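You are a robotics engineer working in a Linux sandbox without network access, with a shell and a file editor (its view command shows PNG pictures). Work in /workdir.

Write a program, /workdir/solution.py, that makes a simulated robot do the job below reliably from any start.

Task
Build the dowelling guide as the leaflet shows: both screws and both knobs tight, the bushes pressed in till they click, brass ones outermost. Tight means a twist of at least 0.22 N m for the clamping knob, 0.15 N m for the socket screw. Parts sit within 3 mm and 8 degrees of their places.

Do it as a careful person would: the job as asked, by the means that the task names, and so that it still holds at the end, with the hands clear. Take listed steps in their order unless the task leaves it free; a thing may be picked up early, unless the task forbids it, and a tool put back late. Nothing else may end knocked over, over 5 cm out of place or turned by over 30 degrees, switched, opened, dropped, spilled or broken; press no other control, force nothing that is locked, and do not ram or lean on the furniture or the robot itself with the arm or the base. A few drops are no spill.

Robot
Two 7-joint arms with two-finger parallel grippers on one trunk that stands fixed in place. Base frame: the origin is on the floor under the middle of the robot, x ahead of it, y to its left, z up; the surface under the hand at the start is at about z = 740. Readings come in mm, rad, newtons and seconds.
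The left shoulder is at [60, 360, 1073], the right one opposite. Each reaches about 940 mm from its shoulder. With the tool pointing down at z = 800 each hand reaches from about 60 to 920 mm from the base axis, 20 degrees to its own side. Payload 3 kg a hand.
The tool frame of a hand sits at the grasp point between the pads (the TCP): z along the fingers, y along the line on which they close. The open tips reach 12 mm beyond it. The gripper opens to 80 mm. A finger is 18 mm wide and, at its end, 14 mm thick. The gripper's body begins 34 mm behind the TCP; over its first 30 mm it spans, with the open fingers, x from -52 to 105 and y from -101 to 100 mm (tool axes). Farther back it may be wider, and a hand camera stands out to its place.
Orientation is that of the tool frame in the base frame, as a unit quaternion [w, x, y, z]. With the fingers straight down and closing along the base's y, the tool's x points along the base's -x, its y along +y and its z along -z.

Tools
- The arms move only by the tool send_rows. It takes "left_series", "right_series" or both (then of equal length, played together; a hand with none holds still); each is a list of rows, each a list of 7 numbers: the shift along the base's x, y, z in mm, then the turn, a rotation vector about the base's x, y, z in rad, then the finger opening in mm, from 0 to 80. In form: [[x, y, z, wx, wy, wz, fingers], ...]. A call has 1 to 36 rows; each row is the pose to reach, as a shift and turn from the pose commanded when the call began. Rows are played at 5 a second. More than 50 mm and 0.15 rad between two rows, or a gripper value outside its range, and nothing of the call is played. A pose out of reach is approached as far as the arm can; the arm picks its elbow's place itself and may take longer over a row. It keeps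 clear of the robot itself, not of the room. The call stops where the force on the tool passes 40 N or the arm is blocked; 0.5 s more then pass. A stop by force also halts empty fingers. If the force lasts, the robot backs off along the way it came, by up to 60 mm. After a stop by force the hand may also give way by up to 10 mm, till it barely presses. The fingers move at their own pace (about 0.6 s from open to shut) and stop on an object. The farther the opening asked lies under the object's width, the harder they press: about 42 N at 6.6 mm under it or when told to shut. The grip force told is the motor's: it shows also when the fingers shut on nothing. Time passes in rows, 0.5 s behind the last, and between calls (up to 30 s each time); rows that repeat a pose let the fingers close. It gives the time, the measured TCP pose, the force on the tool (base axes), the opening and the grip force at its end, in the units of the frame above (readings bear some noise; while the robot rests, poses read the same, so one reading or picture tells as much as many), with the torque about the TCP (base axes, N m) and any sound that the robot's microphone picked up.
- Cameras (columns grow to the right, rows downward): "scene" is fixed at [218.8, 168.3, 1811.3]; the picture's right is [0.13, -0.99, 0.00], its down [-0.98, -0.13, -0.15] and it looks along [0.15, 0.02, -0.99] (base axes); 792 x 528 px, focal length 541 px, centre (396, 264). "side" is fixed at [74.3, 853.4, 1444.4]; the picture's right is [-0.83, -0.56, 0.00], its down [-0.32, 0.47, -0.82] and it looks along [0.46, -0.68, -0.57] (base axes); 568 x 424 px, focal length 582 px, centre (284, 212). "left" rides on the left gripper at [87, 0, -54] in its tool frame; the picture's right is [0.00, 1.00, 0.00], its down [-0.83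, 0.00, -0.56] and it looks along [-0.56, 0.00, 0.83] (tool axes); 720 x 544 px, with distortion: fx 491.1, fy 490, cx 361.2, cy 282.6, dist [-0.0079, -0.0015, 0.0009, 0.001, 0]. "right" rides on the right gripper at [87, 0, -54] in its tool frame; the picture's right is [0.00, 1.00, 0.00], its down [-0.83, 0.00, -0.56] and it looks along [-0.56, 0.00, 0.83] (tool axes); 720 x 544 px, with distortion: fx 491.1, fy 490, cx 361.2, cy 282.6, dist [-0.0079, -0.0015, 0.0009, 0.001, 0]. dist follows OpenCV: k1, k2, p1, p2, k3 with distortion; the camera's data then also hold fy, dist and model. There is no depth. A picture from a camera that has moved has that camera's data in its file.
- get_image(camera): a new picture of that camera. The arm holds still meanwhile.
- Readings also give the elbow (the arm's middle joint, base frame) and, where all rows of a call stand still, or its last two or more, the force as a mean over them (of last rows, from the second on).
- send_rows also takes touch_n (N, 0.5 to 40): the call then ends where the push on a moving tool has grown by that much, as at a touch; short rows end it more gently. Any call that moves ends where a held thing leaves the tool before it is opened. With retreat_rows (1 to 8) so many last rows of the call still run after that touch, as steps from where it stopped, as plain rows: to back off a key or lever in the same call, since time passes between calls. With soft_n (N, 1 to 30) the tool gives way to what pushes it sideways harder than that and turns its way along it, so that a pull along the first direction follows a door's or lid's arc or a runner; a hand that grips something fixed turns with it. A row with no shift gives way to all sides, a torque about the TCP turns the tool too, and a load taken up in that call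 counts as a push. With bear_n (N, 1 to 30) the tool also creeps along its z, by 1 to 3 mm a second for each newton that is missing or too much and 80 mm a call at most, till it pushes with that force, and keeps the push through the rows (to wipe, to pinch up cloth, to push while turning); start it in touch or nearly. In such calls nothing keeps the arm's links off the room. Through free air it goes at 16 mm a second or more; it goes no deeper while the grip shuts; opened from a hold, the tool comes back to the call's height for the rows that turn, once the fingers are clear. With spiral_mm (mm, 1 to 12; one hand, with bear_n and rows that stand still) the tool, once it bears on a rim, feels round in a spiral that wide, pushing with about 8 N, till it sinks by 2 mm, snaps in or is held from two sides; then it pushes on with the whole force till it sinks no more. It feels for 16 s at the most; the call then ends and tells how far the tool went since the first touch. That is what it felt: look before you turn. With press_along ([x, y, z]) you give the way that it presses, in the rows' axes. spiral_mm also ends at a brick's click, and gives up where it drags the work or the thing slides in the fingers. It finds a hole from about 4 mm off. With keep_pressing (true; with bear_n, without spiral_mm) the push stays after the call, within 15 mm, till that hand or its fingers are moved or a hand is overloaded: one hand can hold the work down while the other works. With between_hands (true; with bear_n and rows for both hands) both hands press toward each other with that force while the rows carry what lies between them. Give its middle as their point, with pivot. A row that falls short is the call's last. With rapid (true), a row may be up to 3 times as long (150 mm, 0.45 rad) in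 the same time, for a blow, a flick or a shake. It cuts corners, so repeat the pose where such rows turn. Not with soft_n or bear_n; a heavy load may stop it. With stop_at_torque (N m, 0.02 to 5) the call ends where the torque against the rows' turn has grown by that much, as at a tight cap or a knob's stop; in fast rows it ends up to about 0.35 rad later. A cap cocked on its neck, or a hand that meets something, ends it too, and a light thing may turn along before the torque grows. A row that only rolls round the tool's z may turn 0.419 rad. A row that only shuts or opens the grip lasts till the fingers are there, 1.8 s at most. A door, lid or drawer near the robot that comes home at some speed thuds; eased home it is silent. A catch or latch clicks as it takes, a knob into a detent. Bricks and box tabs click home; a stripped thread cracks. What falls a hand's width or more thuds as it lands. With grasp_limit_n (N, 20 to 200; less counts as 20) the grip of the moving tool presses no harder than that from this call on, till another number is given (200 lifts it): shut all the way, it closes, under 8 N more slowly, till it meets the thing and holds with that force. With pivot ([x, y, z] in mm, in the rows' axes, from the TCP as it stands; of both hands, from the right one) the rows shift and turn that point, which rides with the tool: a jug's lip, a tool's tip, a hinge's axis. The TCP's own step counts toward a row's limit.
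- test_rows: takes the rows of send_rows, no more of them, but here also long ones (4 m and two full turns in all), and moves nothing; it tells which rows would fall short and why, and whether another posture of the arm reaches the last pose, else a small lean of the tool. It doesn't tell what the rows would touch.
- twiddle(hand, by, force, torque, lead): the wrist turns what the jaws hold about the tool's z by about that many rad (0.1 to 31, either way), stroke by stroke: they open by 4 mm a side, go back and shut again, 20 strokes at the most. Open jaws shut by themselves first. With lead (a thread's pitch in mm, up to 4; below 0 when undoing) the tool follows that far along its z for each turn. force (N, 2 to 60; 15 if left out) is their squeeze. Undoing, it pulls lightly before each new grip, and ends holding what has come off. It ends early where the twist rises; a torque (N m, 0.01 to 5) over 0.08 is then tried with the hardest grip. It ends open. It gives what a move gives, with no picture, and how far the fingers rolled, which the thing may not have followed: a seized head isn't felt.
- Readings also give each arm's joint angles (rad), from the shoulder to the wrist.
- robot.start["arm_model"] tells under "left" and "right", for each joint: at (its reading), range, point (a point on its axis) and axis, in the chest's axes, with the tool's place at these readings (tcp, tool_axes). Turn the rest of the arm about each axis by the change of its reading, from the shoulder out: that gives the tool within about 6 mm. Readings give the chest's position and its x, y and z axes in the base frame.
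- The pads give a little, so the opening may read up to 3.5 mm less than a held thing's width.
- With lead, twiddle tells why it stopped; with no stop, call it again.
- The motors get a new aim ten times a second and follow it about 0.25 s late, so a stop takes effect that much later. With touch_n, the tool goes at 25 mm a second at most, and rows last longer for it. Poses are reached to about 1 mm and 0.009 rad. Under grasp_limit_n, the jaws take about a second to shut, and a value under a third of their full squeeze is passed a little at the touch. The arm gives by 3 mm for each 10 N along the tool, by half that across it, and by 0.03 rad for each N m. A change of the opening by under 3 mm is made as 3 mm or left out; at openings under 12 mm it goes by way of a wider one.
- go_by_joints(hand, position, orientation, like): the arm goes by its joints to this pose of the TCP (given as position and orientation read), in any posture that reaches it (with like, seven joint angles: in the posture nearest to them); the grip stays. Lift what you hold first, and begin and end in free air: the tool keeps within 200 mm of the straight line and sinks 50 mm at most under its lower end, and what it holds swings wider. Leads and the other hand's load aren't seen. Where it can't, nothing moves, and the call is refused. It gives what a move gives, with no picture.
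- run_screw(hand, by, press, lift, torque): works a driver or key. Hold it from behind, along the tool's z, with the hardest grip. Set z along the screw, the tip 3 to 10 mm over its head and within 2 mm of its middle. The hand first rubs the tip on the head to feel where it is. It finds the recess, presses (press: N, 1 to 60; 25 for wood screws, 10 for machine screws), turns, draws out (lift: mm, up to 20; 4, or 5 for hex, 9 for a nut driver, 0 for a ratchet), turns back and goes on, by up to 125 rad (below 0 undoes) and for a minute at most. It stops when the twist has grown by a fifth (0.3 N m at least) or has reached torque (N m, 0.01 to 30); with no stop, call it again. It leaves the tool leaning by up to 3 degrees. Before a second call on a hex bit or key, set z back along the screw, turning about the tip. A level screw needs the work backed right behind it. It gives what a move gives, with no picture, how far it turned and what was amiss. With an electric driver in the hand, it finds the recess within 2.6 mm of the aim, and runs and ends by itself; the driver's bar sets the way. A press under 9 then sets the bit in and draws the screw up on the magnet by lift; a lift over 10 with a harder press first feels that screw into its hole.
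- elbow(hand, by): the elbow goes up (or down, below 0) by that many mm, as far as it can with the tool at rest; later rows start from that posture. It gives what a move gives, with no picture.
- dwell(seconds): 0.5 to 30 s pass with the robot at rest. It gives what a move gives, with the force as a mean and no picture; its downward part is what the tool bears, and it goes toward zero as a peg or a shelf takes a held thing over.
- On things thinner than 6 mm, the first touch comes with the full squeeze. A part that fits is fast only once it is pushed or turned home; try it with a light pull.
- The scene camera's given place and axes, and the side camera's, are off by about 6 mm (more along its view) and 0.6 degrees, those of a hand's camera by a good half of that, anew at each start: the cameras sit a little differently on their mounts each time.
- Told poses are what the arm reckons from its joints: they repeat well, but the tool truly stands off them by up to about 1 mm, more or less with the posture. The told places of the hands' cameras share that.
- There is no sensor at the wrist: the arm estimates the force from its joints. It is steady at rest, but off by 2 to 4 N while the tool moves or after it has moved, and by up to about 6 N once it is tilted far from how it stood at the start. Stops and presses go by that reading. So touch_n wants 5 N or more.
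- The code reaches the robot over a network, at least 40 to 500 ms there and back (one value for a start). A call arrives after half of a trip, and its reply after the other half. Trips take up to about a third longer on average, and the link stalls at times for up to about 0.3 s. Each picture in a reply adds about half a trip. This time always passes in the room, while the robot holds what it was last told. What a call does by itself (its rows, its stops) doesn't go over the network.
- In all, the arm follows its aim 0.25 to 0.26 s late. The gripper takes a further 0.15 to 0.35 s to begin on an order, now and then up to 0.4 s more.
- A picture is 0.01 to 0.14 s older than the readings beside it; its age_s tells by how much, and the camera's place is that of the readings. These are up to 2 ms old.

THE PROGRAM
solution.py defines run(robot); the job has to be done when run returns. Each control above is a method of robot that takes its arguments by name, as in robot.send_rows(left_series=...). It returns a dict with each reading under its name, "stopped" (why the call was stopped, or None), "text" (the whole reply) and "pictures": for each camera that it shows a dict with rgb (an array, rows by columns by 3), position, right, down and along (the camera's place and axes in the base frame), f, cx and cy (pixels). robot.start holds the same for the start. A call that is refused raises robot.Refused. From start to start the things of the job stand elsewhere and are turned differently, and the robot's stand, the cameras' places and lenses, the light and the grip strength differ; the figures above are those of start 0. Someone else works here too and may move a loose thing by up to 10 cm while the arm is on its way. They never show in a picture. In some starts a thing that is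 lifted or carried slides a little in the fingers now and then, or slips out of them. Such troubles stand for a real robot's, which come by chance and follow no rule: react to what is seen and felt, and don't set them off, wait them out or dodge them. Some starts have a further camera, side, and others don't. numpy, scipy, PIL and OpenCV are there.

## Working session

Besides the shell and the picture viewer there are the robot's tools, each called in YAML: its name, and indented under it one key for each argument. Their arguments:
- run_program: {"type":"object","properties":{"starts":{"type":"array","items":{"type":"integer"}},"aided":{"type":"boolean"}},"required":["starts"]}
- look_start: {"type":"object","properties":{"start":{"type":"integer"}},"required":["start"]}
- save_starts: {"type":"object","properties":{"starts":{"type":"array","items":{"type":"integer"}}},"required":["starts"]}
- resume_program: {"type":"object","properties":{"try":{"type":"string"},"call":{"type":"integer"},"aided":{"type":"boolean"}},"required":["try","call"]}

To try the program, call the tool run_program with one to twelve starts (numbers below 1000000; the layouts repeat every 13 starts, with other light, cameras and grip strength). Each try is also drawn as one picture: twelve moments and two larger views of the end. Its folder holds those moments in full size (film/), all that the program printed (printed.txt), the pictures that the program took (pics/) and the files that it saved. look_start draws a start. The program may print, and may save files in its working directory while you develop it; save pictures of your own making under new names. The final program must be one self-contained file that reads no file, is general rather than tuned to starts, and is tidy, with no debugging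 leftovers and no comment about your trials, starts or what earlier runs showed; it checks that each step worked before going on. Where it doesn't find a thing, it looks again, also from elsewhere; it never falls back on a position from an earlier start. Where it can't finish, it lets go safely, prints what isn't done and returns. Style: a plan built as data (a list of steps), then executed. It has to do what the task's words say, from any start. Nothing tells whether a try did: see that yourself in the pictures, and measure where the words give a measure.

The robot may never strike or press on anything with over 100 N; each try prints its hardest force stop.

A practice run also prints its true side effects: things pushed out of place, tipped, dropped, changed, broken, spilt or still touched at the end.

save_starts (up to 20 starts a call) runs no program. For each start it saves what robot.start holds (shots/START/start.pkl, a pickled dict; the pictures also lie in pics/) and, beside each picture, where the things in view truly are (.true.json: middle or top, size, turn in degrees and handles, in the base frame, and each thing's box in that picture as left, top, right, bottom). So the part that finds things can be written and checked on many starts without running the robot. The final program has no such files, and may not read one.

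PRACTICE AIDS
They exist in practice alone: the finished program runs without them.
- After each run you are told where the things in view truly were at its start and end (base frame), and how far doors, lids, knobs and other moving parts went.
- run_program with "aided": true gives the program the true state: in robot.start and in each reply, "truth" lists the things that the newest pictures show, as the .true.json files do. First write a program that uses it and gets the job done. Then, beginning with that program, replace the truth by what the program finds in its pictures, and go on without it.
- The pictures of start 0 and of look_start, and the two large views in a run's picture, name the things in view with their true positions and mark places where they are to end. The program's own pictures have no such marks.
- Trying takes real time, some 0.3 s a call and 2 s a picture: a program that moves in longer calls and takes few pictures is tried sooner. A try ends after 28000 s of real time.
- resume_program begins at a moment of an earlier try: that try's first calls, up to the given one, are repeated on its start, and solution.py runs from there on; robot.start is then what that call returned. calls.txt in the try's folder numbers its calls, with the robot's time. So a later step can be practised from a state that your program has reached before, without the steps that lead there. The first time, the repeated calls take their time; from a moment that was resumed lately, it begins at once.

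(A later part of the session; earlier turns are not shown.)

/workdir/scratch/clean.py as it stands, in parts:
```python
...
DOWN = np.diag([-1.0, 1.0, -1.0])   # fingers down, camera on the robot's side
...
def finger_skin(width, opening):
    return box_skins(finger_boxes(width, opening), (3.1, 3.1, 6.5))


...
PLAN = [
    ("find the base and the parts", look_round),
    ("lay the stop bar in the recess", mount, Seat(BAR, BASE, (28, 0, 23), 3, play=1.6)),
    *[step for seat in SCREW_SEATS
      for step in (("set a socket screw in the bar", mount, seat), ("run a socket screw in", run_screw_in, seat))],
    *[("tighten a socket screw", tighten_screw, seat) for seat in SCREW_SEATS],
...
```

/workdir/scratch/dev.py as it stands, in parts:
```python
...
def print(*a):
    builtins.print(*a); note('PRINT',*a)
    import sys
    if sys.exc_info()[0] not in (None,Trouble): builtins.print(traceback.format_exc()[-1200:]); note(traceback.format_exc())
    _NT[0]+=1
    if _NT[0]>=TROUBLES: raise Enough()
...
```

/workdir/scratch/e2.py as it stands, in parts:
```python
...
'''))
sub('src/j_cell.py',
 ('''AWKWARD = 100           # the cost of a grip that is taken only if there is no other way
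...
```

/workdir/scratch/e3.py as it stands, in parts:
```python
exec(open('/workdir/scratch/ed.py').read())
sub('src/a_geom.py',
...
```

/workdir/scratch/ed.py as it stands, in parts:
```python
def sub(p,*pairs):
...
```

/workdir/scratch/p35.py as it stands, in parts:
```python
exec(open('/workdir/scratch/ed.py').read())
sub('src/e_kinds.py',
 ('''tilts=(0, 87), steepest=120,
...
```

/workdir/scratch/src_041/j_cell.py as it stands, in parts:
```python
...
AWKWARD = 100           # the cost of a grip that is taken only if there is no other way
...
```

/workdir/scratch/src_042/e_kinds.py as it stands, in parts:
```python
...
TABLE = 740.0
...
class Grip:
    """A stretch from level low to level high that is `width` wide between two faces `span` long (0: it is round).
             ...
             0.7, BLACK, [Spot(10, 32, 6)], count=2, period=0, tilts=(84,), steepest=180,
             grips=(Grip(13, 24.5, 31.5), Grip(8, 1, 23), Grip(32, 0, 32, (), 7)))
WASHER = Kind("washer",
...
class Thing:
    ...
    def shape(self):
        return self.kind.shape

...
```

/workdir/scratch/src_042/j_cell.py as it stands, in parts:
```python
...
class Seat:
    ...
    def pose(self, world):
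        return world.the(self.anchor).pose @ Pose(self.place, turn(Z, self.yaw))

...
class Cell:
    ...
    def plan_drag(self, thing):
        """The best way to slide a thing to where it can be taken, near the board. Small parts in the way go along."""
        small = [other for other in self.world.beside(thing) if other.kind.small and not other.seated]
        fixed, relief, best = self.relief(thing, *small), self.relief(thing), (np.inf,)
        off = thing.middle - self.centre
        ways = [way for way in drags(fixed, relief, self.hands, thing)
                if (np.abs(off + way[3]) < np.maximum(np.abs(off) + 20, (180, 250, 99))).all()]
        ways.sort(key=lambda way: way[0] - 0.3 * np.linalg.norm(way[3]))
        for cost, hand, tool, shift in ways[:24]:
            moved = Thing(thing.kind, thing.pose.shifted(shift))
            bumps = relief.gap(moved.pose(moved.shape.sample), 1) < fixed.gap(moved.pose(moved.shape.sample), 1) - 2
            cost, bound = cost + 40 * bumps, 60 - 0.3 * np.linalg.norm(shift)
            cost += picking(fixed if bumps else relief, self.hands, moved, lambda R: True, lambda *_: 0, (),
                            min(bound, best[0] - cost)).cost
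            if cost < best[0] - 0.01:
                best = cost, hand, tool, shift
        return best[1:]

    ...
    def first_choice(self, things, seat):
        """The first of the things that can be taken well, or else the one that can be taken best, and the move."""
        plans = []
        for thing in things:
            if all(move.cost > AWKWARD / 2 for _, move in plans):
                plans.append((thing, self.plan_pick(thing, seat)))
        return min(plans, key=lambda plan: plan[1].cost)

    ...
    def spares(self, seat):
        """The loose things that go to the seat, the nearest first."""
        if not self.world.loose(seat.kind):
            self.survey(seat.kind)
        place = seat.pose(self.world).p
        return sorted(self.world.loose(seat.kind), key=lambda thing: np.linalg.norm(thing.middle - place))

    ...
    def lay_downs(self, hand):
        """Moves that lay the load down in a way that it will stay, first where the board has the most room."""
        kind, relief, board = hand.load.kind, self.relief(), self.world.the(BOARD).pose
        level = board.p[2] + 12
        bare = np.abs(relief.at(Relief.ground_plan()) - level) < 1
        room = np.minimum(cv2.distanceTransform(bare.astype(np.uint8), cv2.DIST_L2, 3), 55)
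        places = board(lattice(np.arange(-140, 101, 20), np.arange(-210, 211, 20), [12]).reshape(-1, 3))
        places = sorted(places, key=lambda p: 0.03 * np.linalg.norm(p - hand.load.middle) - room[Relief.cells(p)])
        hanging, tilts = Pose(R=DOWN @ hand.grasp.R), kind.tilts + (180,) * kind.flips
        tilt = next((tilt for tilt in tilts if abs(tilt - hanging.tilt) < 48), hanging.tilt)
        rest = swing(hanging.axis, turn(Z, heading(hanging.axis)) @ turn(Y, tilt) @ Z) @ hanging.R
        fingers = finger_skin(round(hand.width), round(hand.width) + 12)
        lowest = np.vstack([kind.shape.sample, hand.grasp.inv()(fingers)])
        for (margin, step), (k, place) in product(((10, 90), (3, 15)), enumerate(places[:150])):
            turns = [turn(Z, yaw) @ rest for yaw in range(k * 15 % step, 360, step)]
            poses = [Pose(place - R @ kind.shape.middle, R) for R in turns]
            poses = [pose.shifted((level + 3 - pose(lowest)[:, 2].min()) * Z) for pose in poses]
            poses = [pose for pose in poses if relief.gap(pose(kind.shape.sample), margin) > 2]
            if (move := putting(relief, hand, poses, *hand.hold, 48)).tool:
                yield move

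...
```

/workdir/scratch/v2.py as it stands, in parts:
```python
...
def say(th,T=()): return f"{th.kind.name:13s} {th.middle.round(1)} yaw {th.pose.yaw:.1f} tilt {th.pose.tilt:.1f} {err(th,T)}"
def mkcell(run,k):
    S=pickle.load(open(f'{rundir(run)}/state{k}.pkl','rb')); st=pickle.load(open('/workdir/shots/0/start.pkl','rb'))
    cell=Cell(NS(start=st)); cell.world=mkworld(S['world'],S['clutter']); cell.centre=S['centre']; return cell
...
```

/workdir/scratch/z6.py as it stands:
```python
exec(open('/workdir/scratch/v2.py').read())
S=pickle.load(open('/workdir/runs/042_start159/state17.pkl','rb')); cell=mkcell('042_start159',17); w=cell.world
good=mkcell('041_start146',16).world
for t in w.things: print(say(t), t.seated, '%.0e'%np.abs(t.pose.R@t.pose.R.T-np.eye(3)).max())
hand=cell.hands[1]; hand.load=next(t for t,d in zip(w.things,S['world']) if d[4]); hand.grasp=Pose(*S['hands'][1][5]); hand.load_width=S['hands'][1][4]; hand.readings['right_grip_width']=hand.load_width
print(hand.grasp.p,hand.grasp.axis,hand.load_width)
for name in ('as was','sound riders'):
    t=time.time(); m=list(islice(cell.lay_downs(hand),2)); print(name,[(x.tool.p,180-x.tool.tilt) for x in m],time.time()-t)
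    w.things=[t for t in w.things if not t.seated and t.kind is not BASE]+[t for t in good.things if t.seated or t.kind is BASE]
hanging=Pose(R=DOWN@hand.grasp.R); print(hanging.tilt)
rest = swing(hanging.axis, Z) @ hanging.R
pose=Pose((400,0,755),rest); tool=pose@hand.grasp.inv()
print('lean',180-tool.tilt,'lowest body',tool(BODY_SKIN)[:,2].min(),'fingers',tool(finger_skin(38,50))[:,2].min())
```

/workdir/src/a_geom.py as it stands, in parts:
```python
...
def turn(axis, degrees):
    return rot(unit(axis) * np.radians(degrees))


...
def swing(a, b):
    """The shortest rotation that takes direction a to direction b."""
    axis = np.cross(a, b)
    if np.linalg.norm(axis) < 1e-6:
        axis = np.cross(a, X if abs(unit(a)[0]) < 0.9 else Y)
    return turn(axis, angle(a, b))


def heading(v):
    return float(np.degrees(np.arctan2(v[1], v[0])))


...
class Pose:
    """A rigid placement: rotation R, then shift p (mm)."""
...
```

```bash
cd /workdir; cat > scratch/e4.py <<'EOF'
exec(open('/workdir/scratch/ed.py').read())
sub('src/j_cell.py',
 (('''        hanging, tilts = Pose(R=DOWN @ hand.grasp.R)''','''        fingers = finger_skin(round(hand.width), round'''),
 '''        hanging = Pose(R=DOWN @ hand.grasp.R)
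        tilts = [tilt for tilt in (*kind.tilts, *[180] * kind.flips, hanging.tilt) if abs(tilt - hanging.tilt) < 48]
        rests = [swing(hanging.axis, turn(Z, heading(hanging.axis)) @ turn(Y, tilt) @ Z) @ hanging.R for tilt in tilts]
'''),
 ('for (margin, step), (k, place) in product(((10, 90), (3, 15)), enumerate(places[:150])):','for rest, (margin, step), (k, place) in product(rests, ((10, 90), (3, 15)), enumerate(places[:150])):'),
 ('"""Moves that lay the load down in a way that it will stay, first where the board has the most room."""','"""Moves that lay the load down, first in a way that it will stay and where the board has the most room."""'))
EOF
python3 scratch/e4.py; timeout 300 python3 scratch/z6.py | tail -4; scratch/g.sh 042_start166 1 5 "stop bar|socket screw" 110 190
```

```text
as was [(array([381.81, -17.98, 783.67]), 8.537736562175269e-07), (array([358.19,   2.83, 783.67]), 8.537736562175269e-07)] 1.0898997783660889
sound riders [(array([381.81, -17.98, 783.67]), 8.537736562175269e-07), (array([358.19,   2.83, 783.67]), 8.537736562175269e-07)] 1.0750811100006104
43.13751087823227
lean 43.13751087823226 lowest body 732.8087975422396 fingers 757.7777418863615
STEP 1 lay the stop bar in the recess call 57 t 84.0 real 190
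plan_pick NONE  cpu 4.5
inspect True stop bar [701.7 -56.5 749. ] yaw -2.9 tilt 0.0  moved [ 0.1 -0.2 -0. ] [1.24, 1.23]
plan_pick NONE  cpu 3.6
plan_drag left [698.2   3.  770. ] lean 0 shift [-6.  16.5  0. ]  cpu 25.2
      screw [ 489.1 -210.3  756.5] yaw 168.1 tilt 80.8 
      screw [ 534.  -222.3  756.3] yaw -25.1 tilt 82.1 
      stop bar [697.2 -41.7 749. ] yaw 177.6 tilt 0.0   [1.17, 1.16, 1.17, 1.16, 1.17, 1.16] cpu 5.9
plan_pick cost 210.0 right p[695.   22.7 765.8] lean 27 yaw 91 held[  0.  -64.5  26.4] psi 22 w 22 o 35  cpu 3.6
inspect True stop bar [697.2 -41.7 749. ] yaw 177.7 tilt 0.0  moved [-0. -0. -0.] [1.23, 1.22]
plan_pick cost 210.0 right p[694.8  22.7 765.8] lean 27 yaw 91 held[  0.  -64.5  26.4] psi 22 w 22 o 35  cpu 3.8
plan_drag right [695.  -93.2 770. ] lean 0 shift [ -4.6 -26.    0. ]  cpu 20.1
      screw [ 489.1 -210.3  756.5] yaw 168.1 tilt 80.8 err[ 0.1 -0.3 -0.5] yaw -75.0 tilt 82
      screw [ 534.  -222.3  756.3] yaw -25.1 tilt 82.1 err[ 0.  -0.3 -0.7] yaw -137.0 tilt 82
      stop bar [693.2 -66.6 749. ] yaw 177.7 tilt 0.0 err[-0.8 -0.6 -0. ] yaw -92.0 tilt 180  [1.1, 1.09, 1.1, 1.09, 1.1, 1.09] cpu 6.1
plan_pick NONE  cpu 3.9
inspect True stop bar [693.5 -66.8 748.7] yaw 177.6 tilt 0.6 err[-0.5 -0.8 -0.3] yaw -92.0 tilt 180 moved [ 0.4 -0.1 -0.3] [1.27, 1.17]
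plan_pick NONE  cpu 3.9
plan_drag left [701.6  -9.7 771.4] lean 12 shift [16.4 45.1  0. ]  cpu 36.5
      screw [ 489.1 -210.3  756.5] yaw 168.1 tilt 80.8 err[ 0.1 -0.3 -0.5] yaw -75.0 tilt 82
      screw [ 534.  -222.3  756.3] yaw -25.1 tilt 82.1 err[ 0.  -0.3 -0.7] yaw -137.0 tilt 82
      stop bar [694.4 -64.7 749. ] yaw 177.0 tilt 0.0 err[-0.6 -0.7 -0. ] yaw -93.0 tilt 180  [0.97, 0.93, 1.0, 0.37, 1.15, 1.13] cpu 4.9
plan_pick NONE  cpu 4.1
inspect True stop bar [694.6 -64.6 748.5] yaw 176.9 tilt 0.4 err[-0.4 -0.6 -0.5] yaw -93.0 tilt 180 moved [ 0.2  0.1 -0.5] [1.27, 1.16]
plan_pick NONE  cpu 3.9
plan_drag right [693.4  -6.2 770. ] lean 0 shift [-2.7 15.2  0. ]  cpu 21.4
      screw [ 489.1 -210.3  756.5] yaw 168.1 tilt 80.8 err[ 0.1 -0.3 -0.5] yaw -75.0 tilt 82
      screw [ 534.  -222.3  756.3] yaw -25.1 tilt 82.1 err[ 0.  -0.3 -0.7] yaw -137.0 tilt 82
      stop bar [692.3 -48.9 749. ] yaw 177.1 tilt 0.0 err[-0.7  0.1 -0. ] yaw -93.0 tilt 180  [1.14, 1.13, 1.14, 1.13, 1.14, 1.13] cpu 6.2
plan_pick NONE  cpu 4.1
inspect True stop bar [692.5 -49.  749. ] yaw 177.2 tilt 0.0 err[-0.5 -0.   0. ] yaw -93.0 tilt 180 moved [ 0.2 -0.1  0. ] [1.23, 1.22]
plan_pick NONE  cpu 4.0
plan_drag right [ 686.2 -108.   770. ] lean 0 shift [  6.6 -11.4   0. ]  cpu 20.0
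      screw [ 489.1 -210.3  756.5] yaw 168.1 tilt 80.8 err[ 0.1 -0.3 -0.5] yaw -75.0 tilt 82
      screw [ 534.  -222.3  756.3] yaw -25.1 tilt 82.1 err[ 0.  -0.3 -0.7] yaw -137.0 tilt 82
      stop bar [697.9 -59.3 749. ] yaw -1.8 tilt 0.0 err[-0.1 -0.3 -0. ] yaw -92.0 tilt 180  [1.06, 1.07, 1.06, 1.07, 1.06, 1.07] cpu 6.4
plan_pick NONE  cpu 3.9
inspect True stop bar [697.8 -59.4 749. ] yaw -1.7 tilt 0.0 err[-0.2 -0.4 -0. ] yaw -92.0 tilt 180 moved [-0.1 -0.1 -0. ] [1.27, 1.24]
plan_pick NONE  cpu 4.0
plan_drag right [698.  -1. 770.] lean 0 shift [-8.  13.9  0. ]  cpu 23.0
      screw [ 489.1 -210.3  756.5] yaw 168.1 tilt 80.8 
      screw [ 534.  -222.3  756.3] yaw -25.1 tilt 82.1 
      stop bar [691.1 -45.9 749. ] yaw -1.2 tilt 0.0   [1.16, 1.13, 1.16, 1.13, 1.16, 1.13] cpu 6.3
PRINT lay the stop bar in the recess: the stop bar does not keep still
      screw [ 489.1 -210.3  756.5] yaw 168.1 tilt 80.8 
      screw [ 534.  -222.3  756.3] yaw -25.1 tilt 82.1 
      stop bar [691.1 -45.9 749. ] yaw -1.2 tilt 0.0   [1.14, 1.02, 0.97, 0.95, 0.95, 1.11] cpu 4.5
plan_pick NONE  cpu 4.6
inspect True stop bar [691.2 -46.  748.7] yaw -1.3 tilt 0.5  moved [ 0.1 -0.1 -0.3] [1.21, 1.12]
plan_pick NONE  cpu 4.5
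plan_drag right [ 689. -105.  770.] lean 0 shift [ -2.8 -15.8   0. ]  cpu 29.0
      screw [ 489.1 -210.3  756.5] yaw 168.1 tilt 80.8 err[ 0.1 -0.3 -0.5] yaw -75.0 tilt 82
      screw [ 534.  -222.3  756.3] yaw -25.1 tilt 82.1 err[ 0.  -0.3 -0.7] yaw -137.0 tilt 82
      stop bar [689.6 -60.7 749. ] yaw 178.3 tilt 0.0 err[-0.4 -0.7 -0. ] yaw -92.0 tilt 180  [1.16, 1.16, 1.16, 0.83, 1.16, 1.16] cpu 6.1
plan_pick NONE  cpu 4.0
inspect True stop bar [689.8 -60.5 749. ] yaw 178.4 tilt 0.0 err[-0.2 -0.5 -0. ] yaw -92.0 tilt 180 moved [ 0.2  0.1 -0. ] [1.23, 1.18]
plan_pick NONE  cpu 3.9
plan_drag left [688.4   0.2 770. ] lean 0 shift [ 8.8 15.2  0. ]  cpu 32.2
      screw [ 489.1 -210.3  756.5] yaw 168.1 tilt 80.8 
      screw [ 534.  -222.3  756.3] yaw -25.1 tilt 82.1 
      stop bar [697.9 -47.4 749. ] yaw 178.0 tilt 0.0   [1.09, 1.04, 1.09, 1.04, 1.09, 1.04] cpu 6.6
plan_pick cost 190.3 right p[695.2  17.2 765.7] lean 22 yaw 90 held[  0.  -64.7  26.4] psi 15 w 22 o 35  cpu 3.8
inspect True stop bar [697.8 -47.6 749. ] yaw 178.1 tilt 0.0  moved [-0.  -0.2  0. ] [1.26, 1.22]
plan_pick cost 190.3 right p[694.9  17.  765.7] lean 22 yaw 90 held[  0.  -64.7  26.4] psi 15 w 22 o 35  cpu 3.7
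refit True stop bar [697.5 -47.8 749. ] yaw 178.1 tilt 0.0  moved [-0.3 -0.2 -0. ] [1.32]
refit_load stop bar [703.  -49.7 791.8] yaw -177.9 tilt 17.1 err[-4.  -6.7 12.8] yaw -83.0 tilt 157 grasp [57.1  1.1 41.8] rot 23.0  [0.45, 0.57, 0.68, 0.34, 0.61]
plan_put cost 13.4 right p[560.   84.3 801.1] lean 23 yaw 90 held[ -1.2 -68.9  25.1] psi 23 w 23 o 31
plan_put cost 13.4 right p[560.   84.3 801.1] lean 23 yaw 90 held[ -1.2 -68.9  25.1] psi 23 w 23 o 31
PRINT lay the stop bar in the recess: the stop bar slipped out of the right hand
      screw [ 489.1 -210.3  756.5] yaw 168.1 tilt 80.8 err[ 0.1 -0.3 -0.5] yaw -75.0 tilt 82
      screw [ 534.  -222.3  756.3] yaw -25.1 tilt 82.1 err[ 0.  -0.3 -0.7] yaw -137.0 tilt 82
      stop bar [620.8  36.6 761. ] yaw 159.8 tilt 0.0 err[-0.2 -0.4 -0. ] yaw 70.0 tilt 180  [1.2, 1.16, 1.2, 1.16, 1.2, 1.16] cpu 6.5
plan_pick cost 7.1 left p[620.8  36.6 769.7] lean 0 yaw -110 held[ 0.   0.  17.7] psi 0 w 22 o 34
refit True stop bar [621.5  36.7 761. ] yaw 159.7 tilt 0.0 err[ 0.5 -0.3 -0. ] yaw 70.0 tilt 180 moved [ 0.7  0.1 -0. ] [1.33]
refit_load stop bar [622.1  36.1 809.8] yaw 159.7 tilt 0.4 err[ 0.1  0.1 -0.2] yaw 70.0 tilt 180 grasp [-0.3  0.1  9.8] rot 0.4  [1.13]
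plan_put cost 1.2 left p[558.7  15.7 794.8] lean 0 yaw -90 held[ 0.2 -0.3 18.8] psi 0 w 23 o 35
plan_put cost 1.2 left p[558.7  15.7 794.8] lean 0 yaw -90 held[ 0.2 -0.3 18.8] psi 0 w 23 o 35
refit_load stop bar [558.4  15.7 862.3] yaw 179.6 tilt 0.5 err[ 0.4 -0.3 -0.7] yaw 90.0 tilt 179 grasp [-0.3  0.4  9.8] rot 0.4  [1.27]
refit_load stop bar [559.7  15.6 791.1] yaw -179.6 tilt 0.7 err[ 0.7 -0.4 -0.9] yaw 91.0 tilt 179 grasp [ 0.1  0.4 10.4] rot 1.1  [1.27]
refit True stop bar [559.1  15.2 784. ] yaw -179.9 tilt 0.0 err[ 0.1  0.2 -0. ] yaw 90.0 tilt 180 moved [ 0.2  0.2 -0. ] [1.23]
STEP 2 set a screw in the bar call 631 t 1250.7 real 1545
plan_pick cost 111.3 right p[ 487.1 -214.7  771.6] lean 23 yaw 83 held[ 4.5 15.2 16. ] psi 90 w 32 o 52  cpu 8.8
plan_pick NONE  cpu 3.6
inspect True screw [ 489.4 -210.3  756.8] yaw -101.4 tilt 82.1 err[ 0.4 -0.3 -0.2] yaw -75.0 tilt 82 moved [ 0.4 -0.1  0.3] [1.06]
plan_pick cost 111.5 right p[ 487.2 -214.7  771.8] lean 23 yaw 83 held[ 4.5 15.2 16. ] psi 90 w 32 o 52  cpu 5.9
plan_pick NONE  cpu 3.7
refit True screw [ 489.5 -210.1  756.8] yaw -101.5 tilt 82.4 err[ 0.5 -0.1 -0.2] yaw -75.0 tilt 82 moved [0.  0.2 0. ] [0.87]
PRINT set a screw in the bar: the fingers shut to 7.1 mm on the socket screw
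      screw [ 534.  -222.3  756.3] yaw 69.4 tilt 82.1 err[ 0.  -0.3 -0.7] yaw -137.0 tilt 82
      stop bar [558.9  15.1 784. ] yaw 0.0 tilt 0.0 err[-0.1  0.1 -0. ] yaw 90.0 tilt 180
      screw [ 499.8 -211.4  756.2] yaw 156.4 tilt 81.6 err[-0.2 -0.4 -0.8] yaw -67.0 tilt 82  [0.94, 0.9, 1.05, 1.13, 1.11, 0.6] cpu 5.6
plan_pick cost 120.9 right p[ 498.2 -216.1  771.3] lean 23 yaw 91 held[ 4.5 15.2 16. ] psi 90 w 32 o 48  cpu 4.6
plan_pick cost 148.0 right p[ 535.6 -223.5  771.3] lean 23 yaw -106 held[-0.8 15.1 16. ] psi 90 w 32 o 45  cpu 4.0
inspect True screw [ 500.1 -211.6  756.8] yaw -94.2 tilt 82.0 err[ 0.1 -0.6 -0.2] yaw -67.0 tilt 82 moved [ 0.4 -0.1  0.6] [1.03]
plan_pick cost 118.0 right p[ 498.5 -216.2  771.8] lean 23 yaw 91 held[ 4.5 15.2 16. ] psi 90 w 32 o 52  cpu 4.9
plan_pick cost 148.0 right p[ 535.6 -223.5  771.3] lean 23 yaw -106 held[-0.8 15.1 16. ] psi 90 w 32 o 45  cpu 3.9
refit True screw [ 500.  -211.1  756.8] yaw -93.6 tilt 82.4 err[-0.  -0.1 -0.2] yaw -67.0 tilt 82 moved [-0.1  0.5  0. ] [0.88]
PRINT set a screw in the bar: the fingers shut to 7.1 mm on the socket screw
      screw [ 535.2 -223.3  756.5] yaw 71.1 tilt 82.6 err[ 0.2 -0.3 -0.5] yaw -135.0 tilt 82
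      stop bar [558.9  15.1 784. ] yaw 0.0 tilt 0.0 err[-0.1  0.1 -0. ] yaw 90.0 tilt 180
      screw [ 509.4 -212.7  756.4] yaw 171.4 tilt 81.5 err[-0.6  0.3 -0.6] yaw -60.0 tilt 82  [1.07, 0.38, 0.51, 1.07, 1.08, 0.58] cpu 5.4
plan_pick cost 121.6 left p[ 508.4 -217.5  771.4] lean 23 yaw -82 held[ 4.5 15.2 16. ] psi 90 w 32 o 48  cpu 4.2
plan_pick cost 90.4 right p[ 551.2 -228.9  767.2] lean 0 yaw -19 held[ 0.   8.4 34.2] psi 83 w 13 o 21  cpu 8.7
inspect True screw [ 535.3 -223.5  757. ] yaw 72.3 tilt 81.5 err[ 0.3 -0.5  0. ] yaw -135.0 tilt 82 moved [ 0.1 -0.1  0.5] [1.05]
plan_pick cost 121.6 left p[ 508.4 -217.5  771.4] lean 23 yaw -82 held[ 4.5 15.2 16. ] psi 90 w 32 o 48  cpu 4.4
plan_pick cost 88.5 right p[ 551.2 -228.6  767. ] lean 1 yaw -18 held[ 0.   7.4 34. ] psi 83 w 13 o 21  cpu 7.6
refit True screw [ 535.3 -223.4  757. ] yaw 72.2 tilt 82.0 err[ 0.3 -0.4 -0. ] yaw -135.0 tilt 82 moved [ 0.1  0.1 -0. ] [1.08]
PRINT set a screw in the bar: the fingers met something on their way to the socket screw
      screw [ 535.3 -223.4  757. ] yaw 72.2 tilt 82.0 err[ 0.3 -0.4 -0. ] yaw -135.0 tilt 82
      stop bar [558.9  15.1 784. ] yaw 0.0 tilt 0.0 err[-0.1  0.1 -0. ] yaw 90.0 tilt 180
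```

```bash
cd /workdir; awk '/^STEP/{n=$2} n==1' runs/042_start150/trace.txt | grep -v "photograph\|^      " | cut -c1-190 | head -48
```

```text
STEP 1 lay the stop bar in the recess call 57 t 78.7 real 182
plan_pick cost 6.6 left p[624.2  64.8 769.7] lean 0 yaw -90 held[ 0.   0.  17.7] psi 0 w 22 o 34 moved [0. 0. 0.]  cpu 1.4
   #59 107.1 send l 21  p[625.5, 65.6, 812.0] F[0.4, -0.3, 0.4] T0.11 w33.8 
   #60 pic 28 left approach
refit True stop bar [624.7  65.5 761. ] yaw 0.0 tilt 0.0 err[-0.3  0.5 -0. ] yaw -90.0 tilt 0 moved [ 0.5  0.6 -0. ] [1.33] cpu 0.0
   #61 108.7 send l 3  p[625.9, 65.4, 799.7] F[0.6, 0.1, -0.6] T0.04 w33.8 
   #62 110.8 send l 7 {'touch_n': 7} p[626.2, 65.6, 770.1] F[-0.4, -0.1, -1.4] T0.12 w33.8 
   #63 112.0 send l 1  p[626.3, 65.6, 770.2] F[-0.2, -0.3, -1.5] T0.12 w21.7 
   #64 114.2 send l 7  p[626.1, 65.9, 819.7] F[0.5, -0.7, -3.0] T-0.04 w21.7 
   #65 pic 29 left pick
refit_load stop bar [625.4  65.9 808.5] yaw -0.4 tilt 1.6 err[-0.6 -0.1 -2.5] yaw -90.0 tilt 0 grasp [ 0.2  0.4 11.1] rot 1.7  [1.15] cpu 0.0
plan_put cost 1.4 left p[557.9  64.8 796.1] lean 2 yaw -90 held[-0.4  0.1 20.1] psi 2 w 23 o 35   cpu 0.0
plan_put cost 1.4 left p[557.9  64.8 796.1] lean 2 yaw -90 held[-0.4  0.1 20.1] psi 2 w 23 o 35   cpu 0.0
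   #67 116.9 send l 7  p[559.0, 65.4, 873.5] F[0.6, -0.3, -2.2] T0.16 w21.7 
   #68 pic 30 left aim_at
refit_load stop bar [558.6  65.1 863.5] yaw 0.4 tilt 1.0 err[-0.4  0.1 -0.5] yaw -89.0 tilt 1 grasp [0.1 0.6 9.9] rot 0.7  [1.22] cpu 0.0
refit True base [531.   65.5 788. ] yaw 0.2 tilt 0.0 err[ 0.   0.5 -0. ] yaw -90.0 tilt 0 moved [ 0.7  0.9 -0. ] [0.92] cpu 0.0
   #69 120.0 send l 10  p[559.5, 65.1, 801.3] F[-0.7, -1.2, -1.8] T-0.02 w21.7 
   #70 pic 31 left aim_at
refit_load stop bar [559.3  65.3 791.1] yaw 0.5 tilt 0.5 err[-0.7  0.3 -0.9] yaw -89.0 tilt 1 grasp [ 0.4  0.7 10.2] rot 1.1  [1.32] cpu 0.0
   #71 121.3 send l 2  p[558.6, 65.4, 803.0] F[0.0, 0.0, -2.1] T-0.03 w21.7 
   #72 122.8 send l 4 {'touch_n': 7} p[559.1, 65.4, 793.2] F[-3.7, 1.2, 1.8] T0.01 w21.7 
   #73 124.5 send l 1  p[559.2, 65.3, 793.1] F[-0.3, 1.0, -0.3] T0.12 w34.7 
   #74 126.2 send l 5  p[559.6, 66.0, 836.5] F[0.2, 0.3, -0.8] T-0.06 w34.7 
   #75 pic 32 left confirm
refit True base [530.5  62.7 788. ] yaw 0.2 tilt 0.0 err[-0.5 -2.3 -0. ] yaw -90.0 tilt 0 moved [-0.5 -2.9 -0. ] [1.08] cpu 0.0
refit True stop bar [558.8  64.9 784. ] yaw 0.2 tilt 0.0 err[-0.2 -0.1 -0. ] yaw -90.0 tilt 0 moved [ 0.3  2.2 -0. ] [1.35] cpu 0.0
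   #77 128.2 send l 3  p[560.3, 66.0, 868.1] F[0.3, -0.6, -0.3] T-0.09 w34.7 
   #78 132.3 send l 17  p[563.0, 66.7, 897.9] F[1.0, -0.2, -0.9] T-0.04 w29.8 
   #79 pic 33 left inspect
   #81 136.4 send l 15  p[561.2, 60.6, 896.6] F[0.0, 0.2, -0.9] T0.01 w29.8 
   #82 pic 34 left inspect
   #84 140.6 send l 15  p[555.4, 64.7, 896.8] F[0.0, 1.4, 0.3] T-0.09 w29.8 
   #85 pic 35 left inspect
inspect True stop bar [558.9  64.9 783.4] yaw 0.2 tilt 0.2 err[-0.1 -0.1 -0.6] yaw -90.0 tilt 0 moved [ 0.1 -0.  -0.6] [1.21, 0.57] cpu 0.6
PRINT lay the stop bar in the recess: the stop bar does not sit in its place
   #87 147.0 send l 25  p[440.8, 470.7, 1040.5] F[-0.5, 0.3, -0.9] T-0.04 w29.8 
   #88 149.5 go_b l 0  p[440.9, 470.4, 1039.8] F[0.3, -0.7, -1.6] T0.1 w29.8 
   #89 153.2 send l 14  p[440.9, 469.9, 1040.1] F[-0.3, 0.1, -1.5] T-0.04 w29.8 
   #91 154.7 send l 3  p[441.1, 469.9, 1040.0] F[0.0, -0.1, -0.9] T-0.06 w29.8 
   #93 157.7 send l 10  p[441.0, 470.7, 1040.1] F[1.0, -0.3, -1.0] T-0.13 w29.8 
   #95 159.2 send l 3  p[441.1, 469.6, 1040.1] F[0.9, 0.0, -0.9] T0.01 w29.8 
   #97 161.9 send l 9  p[440.7, 470.6, 1040.4] F[-0.6, -0.3, -0.8] T-0.11 w29.8 
   #99 163.5 send l 3  p[441.5, 469.3, 1040.2] F[-1.2, 0.6, -1.6] T-0.08 w29.8 
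   #101 165.8 send l 7  p[440.6, 470.4, 1040.3] F[0.1, 0.3, -1.6] T0.03 w29.8 
   #103 167.3 send l 3  p[441.7, 470.2, 1040.2] F[-0.1, 0.8, -0.7] T0.12 w29.8 
   #105 170.7 send l 11  p[604.6, 75.5, 1015.1] F[-0.2, -0.4, -1.0] T0.06 w19.8 
   #107 172.2 send l 3  p[637.3, 38.5, 1018.8] F[-0.5, 0.0, -1.0] T0.02 w19.8 
```

```bash
cd /workdir; cat > scratch/e5.py <<'EOF'
exec(open('/workdir/scratch/ed.py').read())
sub('src/e_kinds.py',('Grip(32, 0, 32, (), 7)','Grip(32, 0, 32, (), 4)'))
sub('src/j_cell.py',
 ('''        """The best way to slide a thing to where it can be taken, near the board. Small parts in the way go along."""
''','''        """The best way to slide a thing to where it can be taken, near the board. Small parts in the way go along,
        which is worse on the board, since they may drop off its edge."""
'''),
 ('''        off = thing.middle - self.centre
''','''        off, on_board = thing.middle - self.centre, thing.pose(thing.shape.sample)[:, 2].min() > TABLE + 8
'''),
 ('cost + 40 * bumps','cost + (40 if on_board else 15) * bumps'))
EOF
python3 scratch/e5.py; cat > scratch/z7.py <<'EOF'
exec(open('/workdir/scratch/v2.py').read())
def mv(m): return f"cost {m.cost:.1f} {m.hand.name} p{m.tool.p} lean {180-m.tool.tilt:.0f} held{m.held.p} psi {180-m.held.tilt:.0f} w {m.width} o {m.opening}" if m.tool else 'NONE'
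for run,k in (('042_start166',1),('042_start166',2),('041_start153',2),('040_start140',2),('038_start127',2)):
    cell=mkcell(run,k); w=cell.world
    for t in w.things: t.pose=t.pose@Pose()@Pose()@Pose()
    seat=PLAN[k][2]
    th,m=cell.first_choice(cell.spares(seat),seat); print(run,k,say(th),mv(m))
    if m.cost>AWKWARD:
        r=cell.plan_drag(th); print('   drag',r and (r[0].name,r[1].p,r[2]))
EOF
timeout 570 python3 scratch/z7.py
```

```text
042_start166 1 stop bar      [701.6 -56.2 749. ] yaw -3.0 tilt 0.0  NONE
   drag ('left', array([709.33,   2.  , 771.4 ]), array([  0., 100.,   0.]))
042_start166 2 socket screw  [ 489.1 -210.3  756.5] yaw -102.1 tilt 80.8  cost 137.8 left p[ 487.59 -209.97  769.13] lean 7 held[-0.  12.7 16. ] psi 90 w 32 o 48
   drag ('left', array([ 482.29, -213.66,  777.  ]), array([-55.,   0.,   0.]))
041_start153 2 socket screw  [ 489.3 -210.2  756.5] yaw -101.8 tilt 81.2  cost 141.0 right p[ 487.08 -213.82  771.09] lean 16 held[ 3.84 14.64 16.  ] psi 90 w 32 o 52
   drag ('left', array([ 472.61, -210.39,  777.  ]), array([-13.86,   8.  ,   0.  ]))
040_start140 2 socket screw  [ 489.4 -209.5  757.6] yaw -101.6 tilt 80.9  cost 133.2 left p[ 488.02 -209.23  769.23] lean 7 held[-0.  11.7 16. ] psi 90 w 32 o 48
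   drag ('left', array([ 476.26, -216.15,  778.  ]), array([-54.16,   9.55,   0.  ]))
038_start127 2 socket screw  [ 488.8 -210.4  756.8] yaw -101.8 tilt 82.3  cost 144.3 left p[ 464.62 -206.8   767.66] lean 14 held[-1.89  7.05 41.85] psi 67 w 13 o 26
   drag ('left', array([ 476. , -212.8,  777. ]), array([-55.,   0.,   0.]))
```

```bash
cd /workdir && ls && cat scratch/mk.sh && wc -l src/*.py && ls runs | tail -20
```

```text
__pycache__
pics
runs
scratch
shots
solution.py
src
start0
#!/bin/bash
# usage: mk.sh ['python line']   (development build)
cd /workdir; cat src/*.py scratch/dev.py > solution.py; echo -e "$1" >> solution.py; python3 -m py_compile solution.py
   112 src/a_geom.py
   116 src/b_view.py
   124 src/c_shape.py
    71 src/d_fit.py
   155 src/e_kinds.py
   169 src/f_world.py
   193 src/g_find.py
   190 src/h_hand.py
   262 src/i_grasp.py
   534 src/j_cell.py
   290 src/k_steps.py
  2216 total
040_start139
040_start140
040_start141
040_start142
041_start143
041_start144
041_start145
041_start146
041_start147
041_start148
041_start149
041_start153
042_start150
042_start151
042_start152
042_start154
042_start155
042_start159
042_start162
042_start166
```

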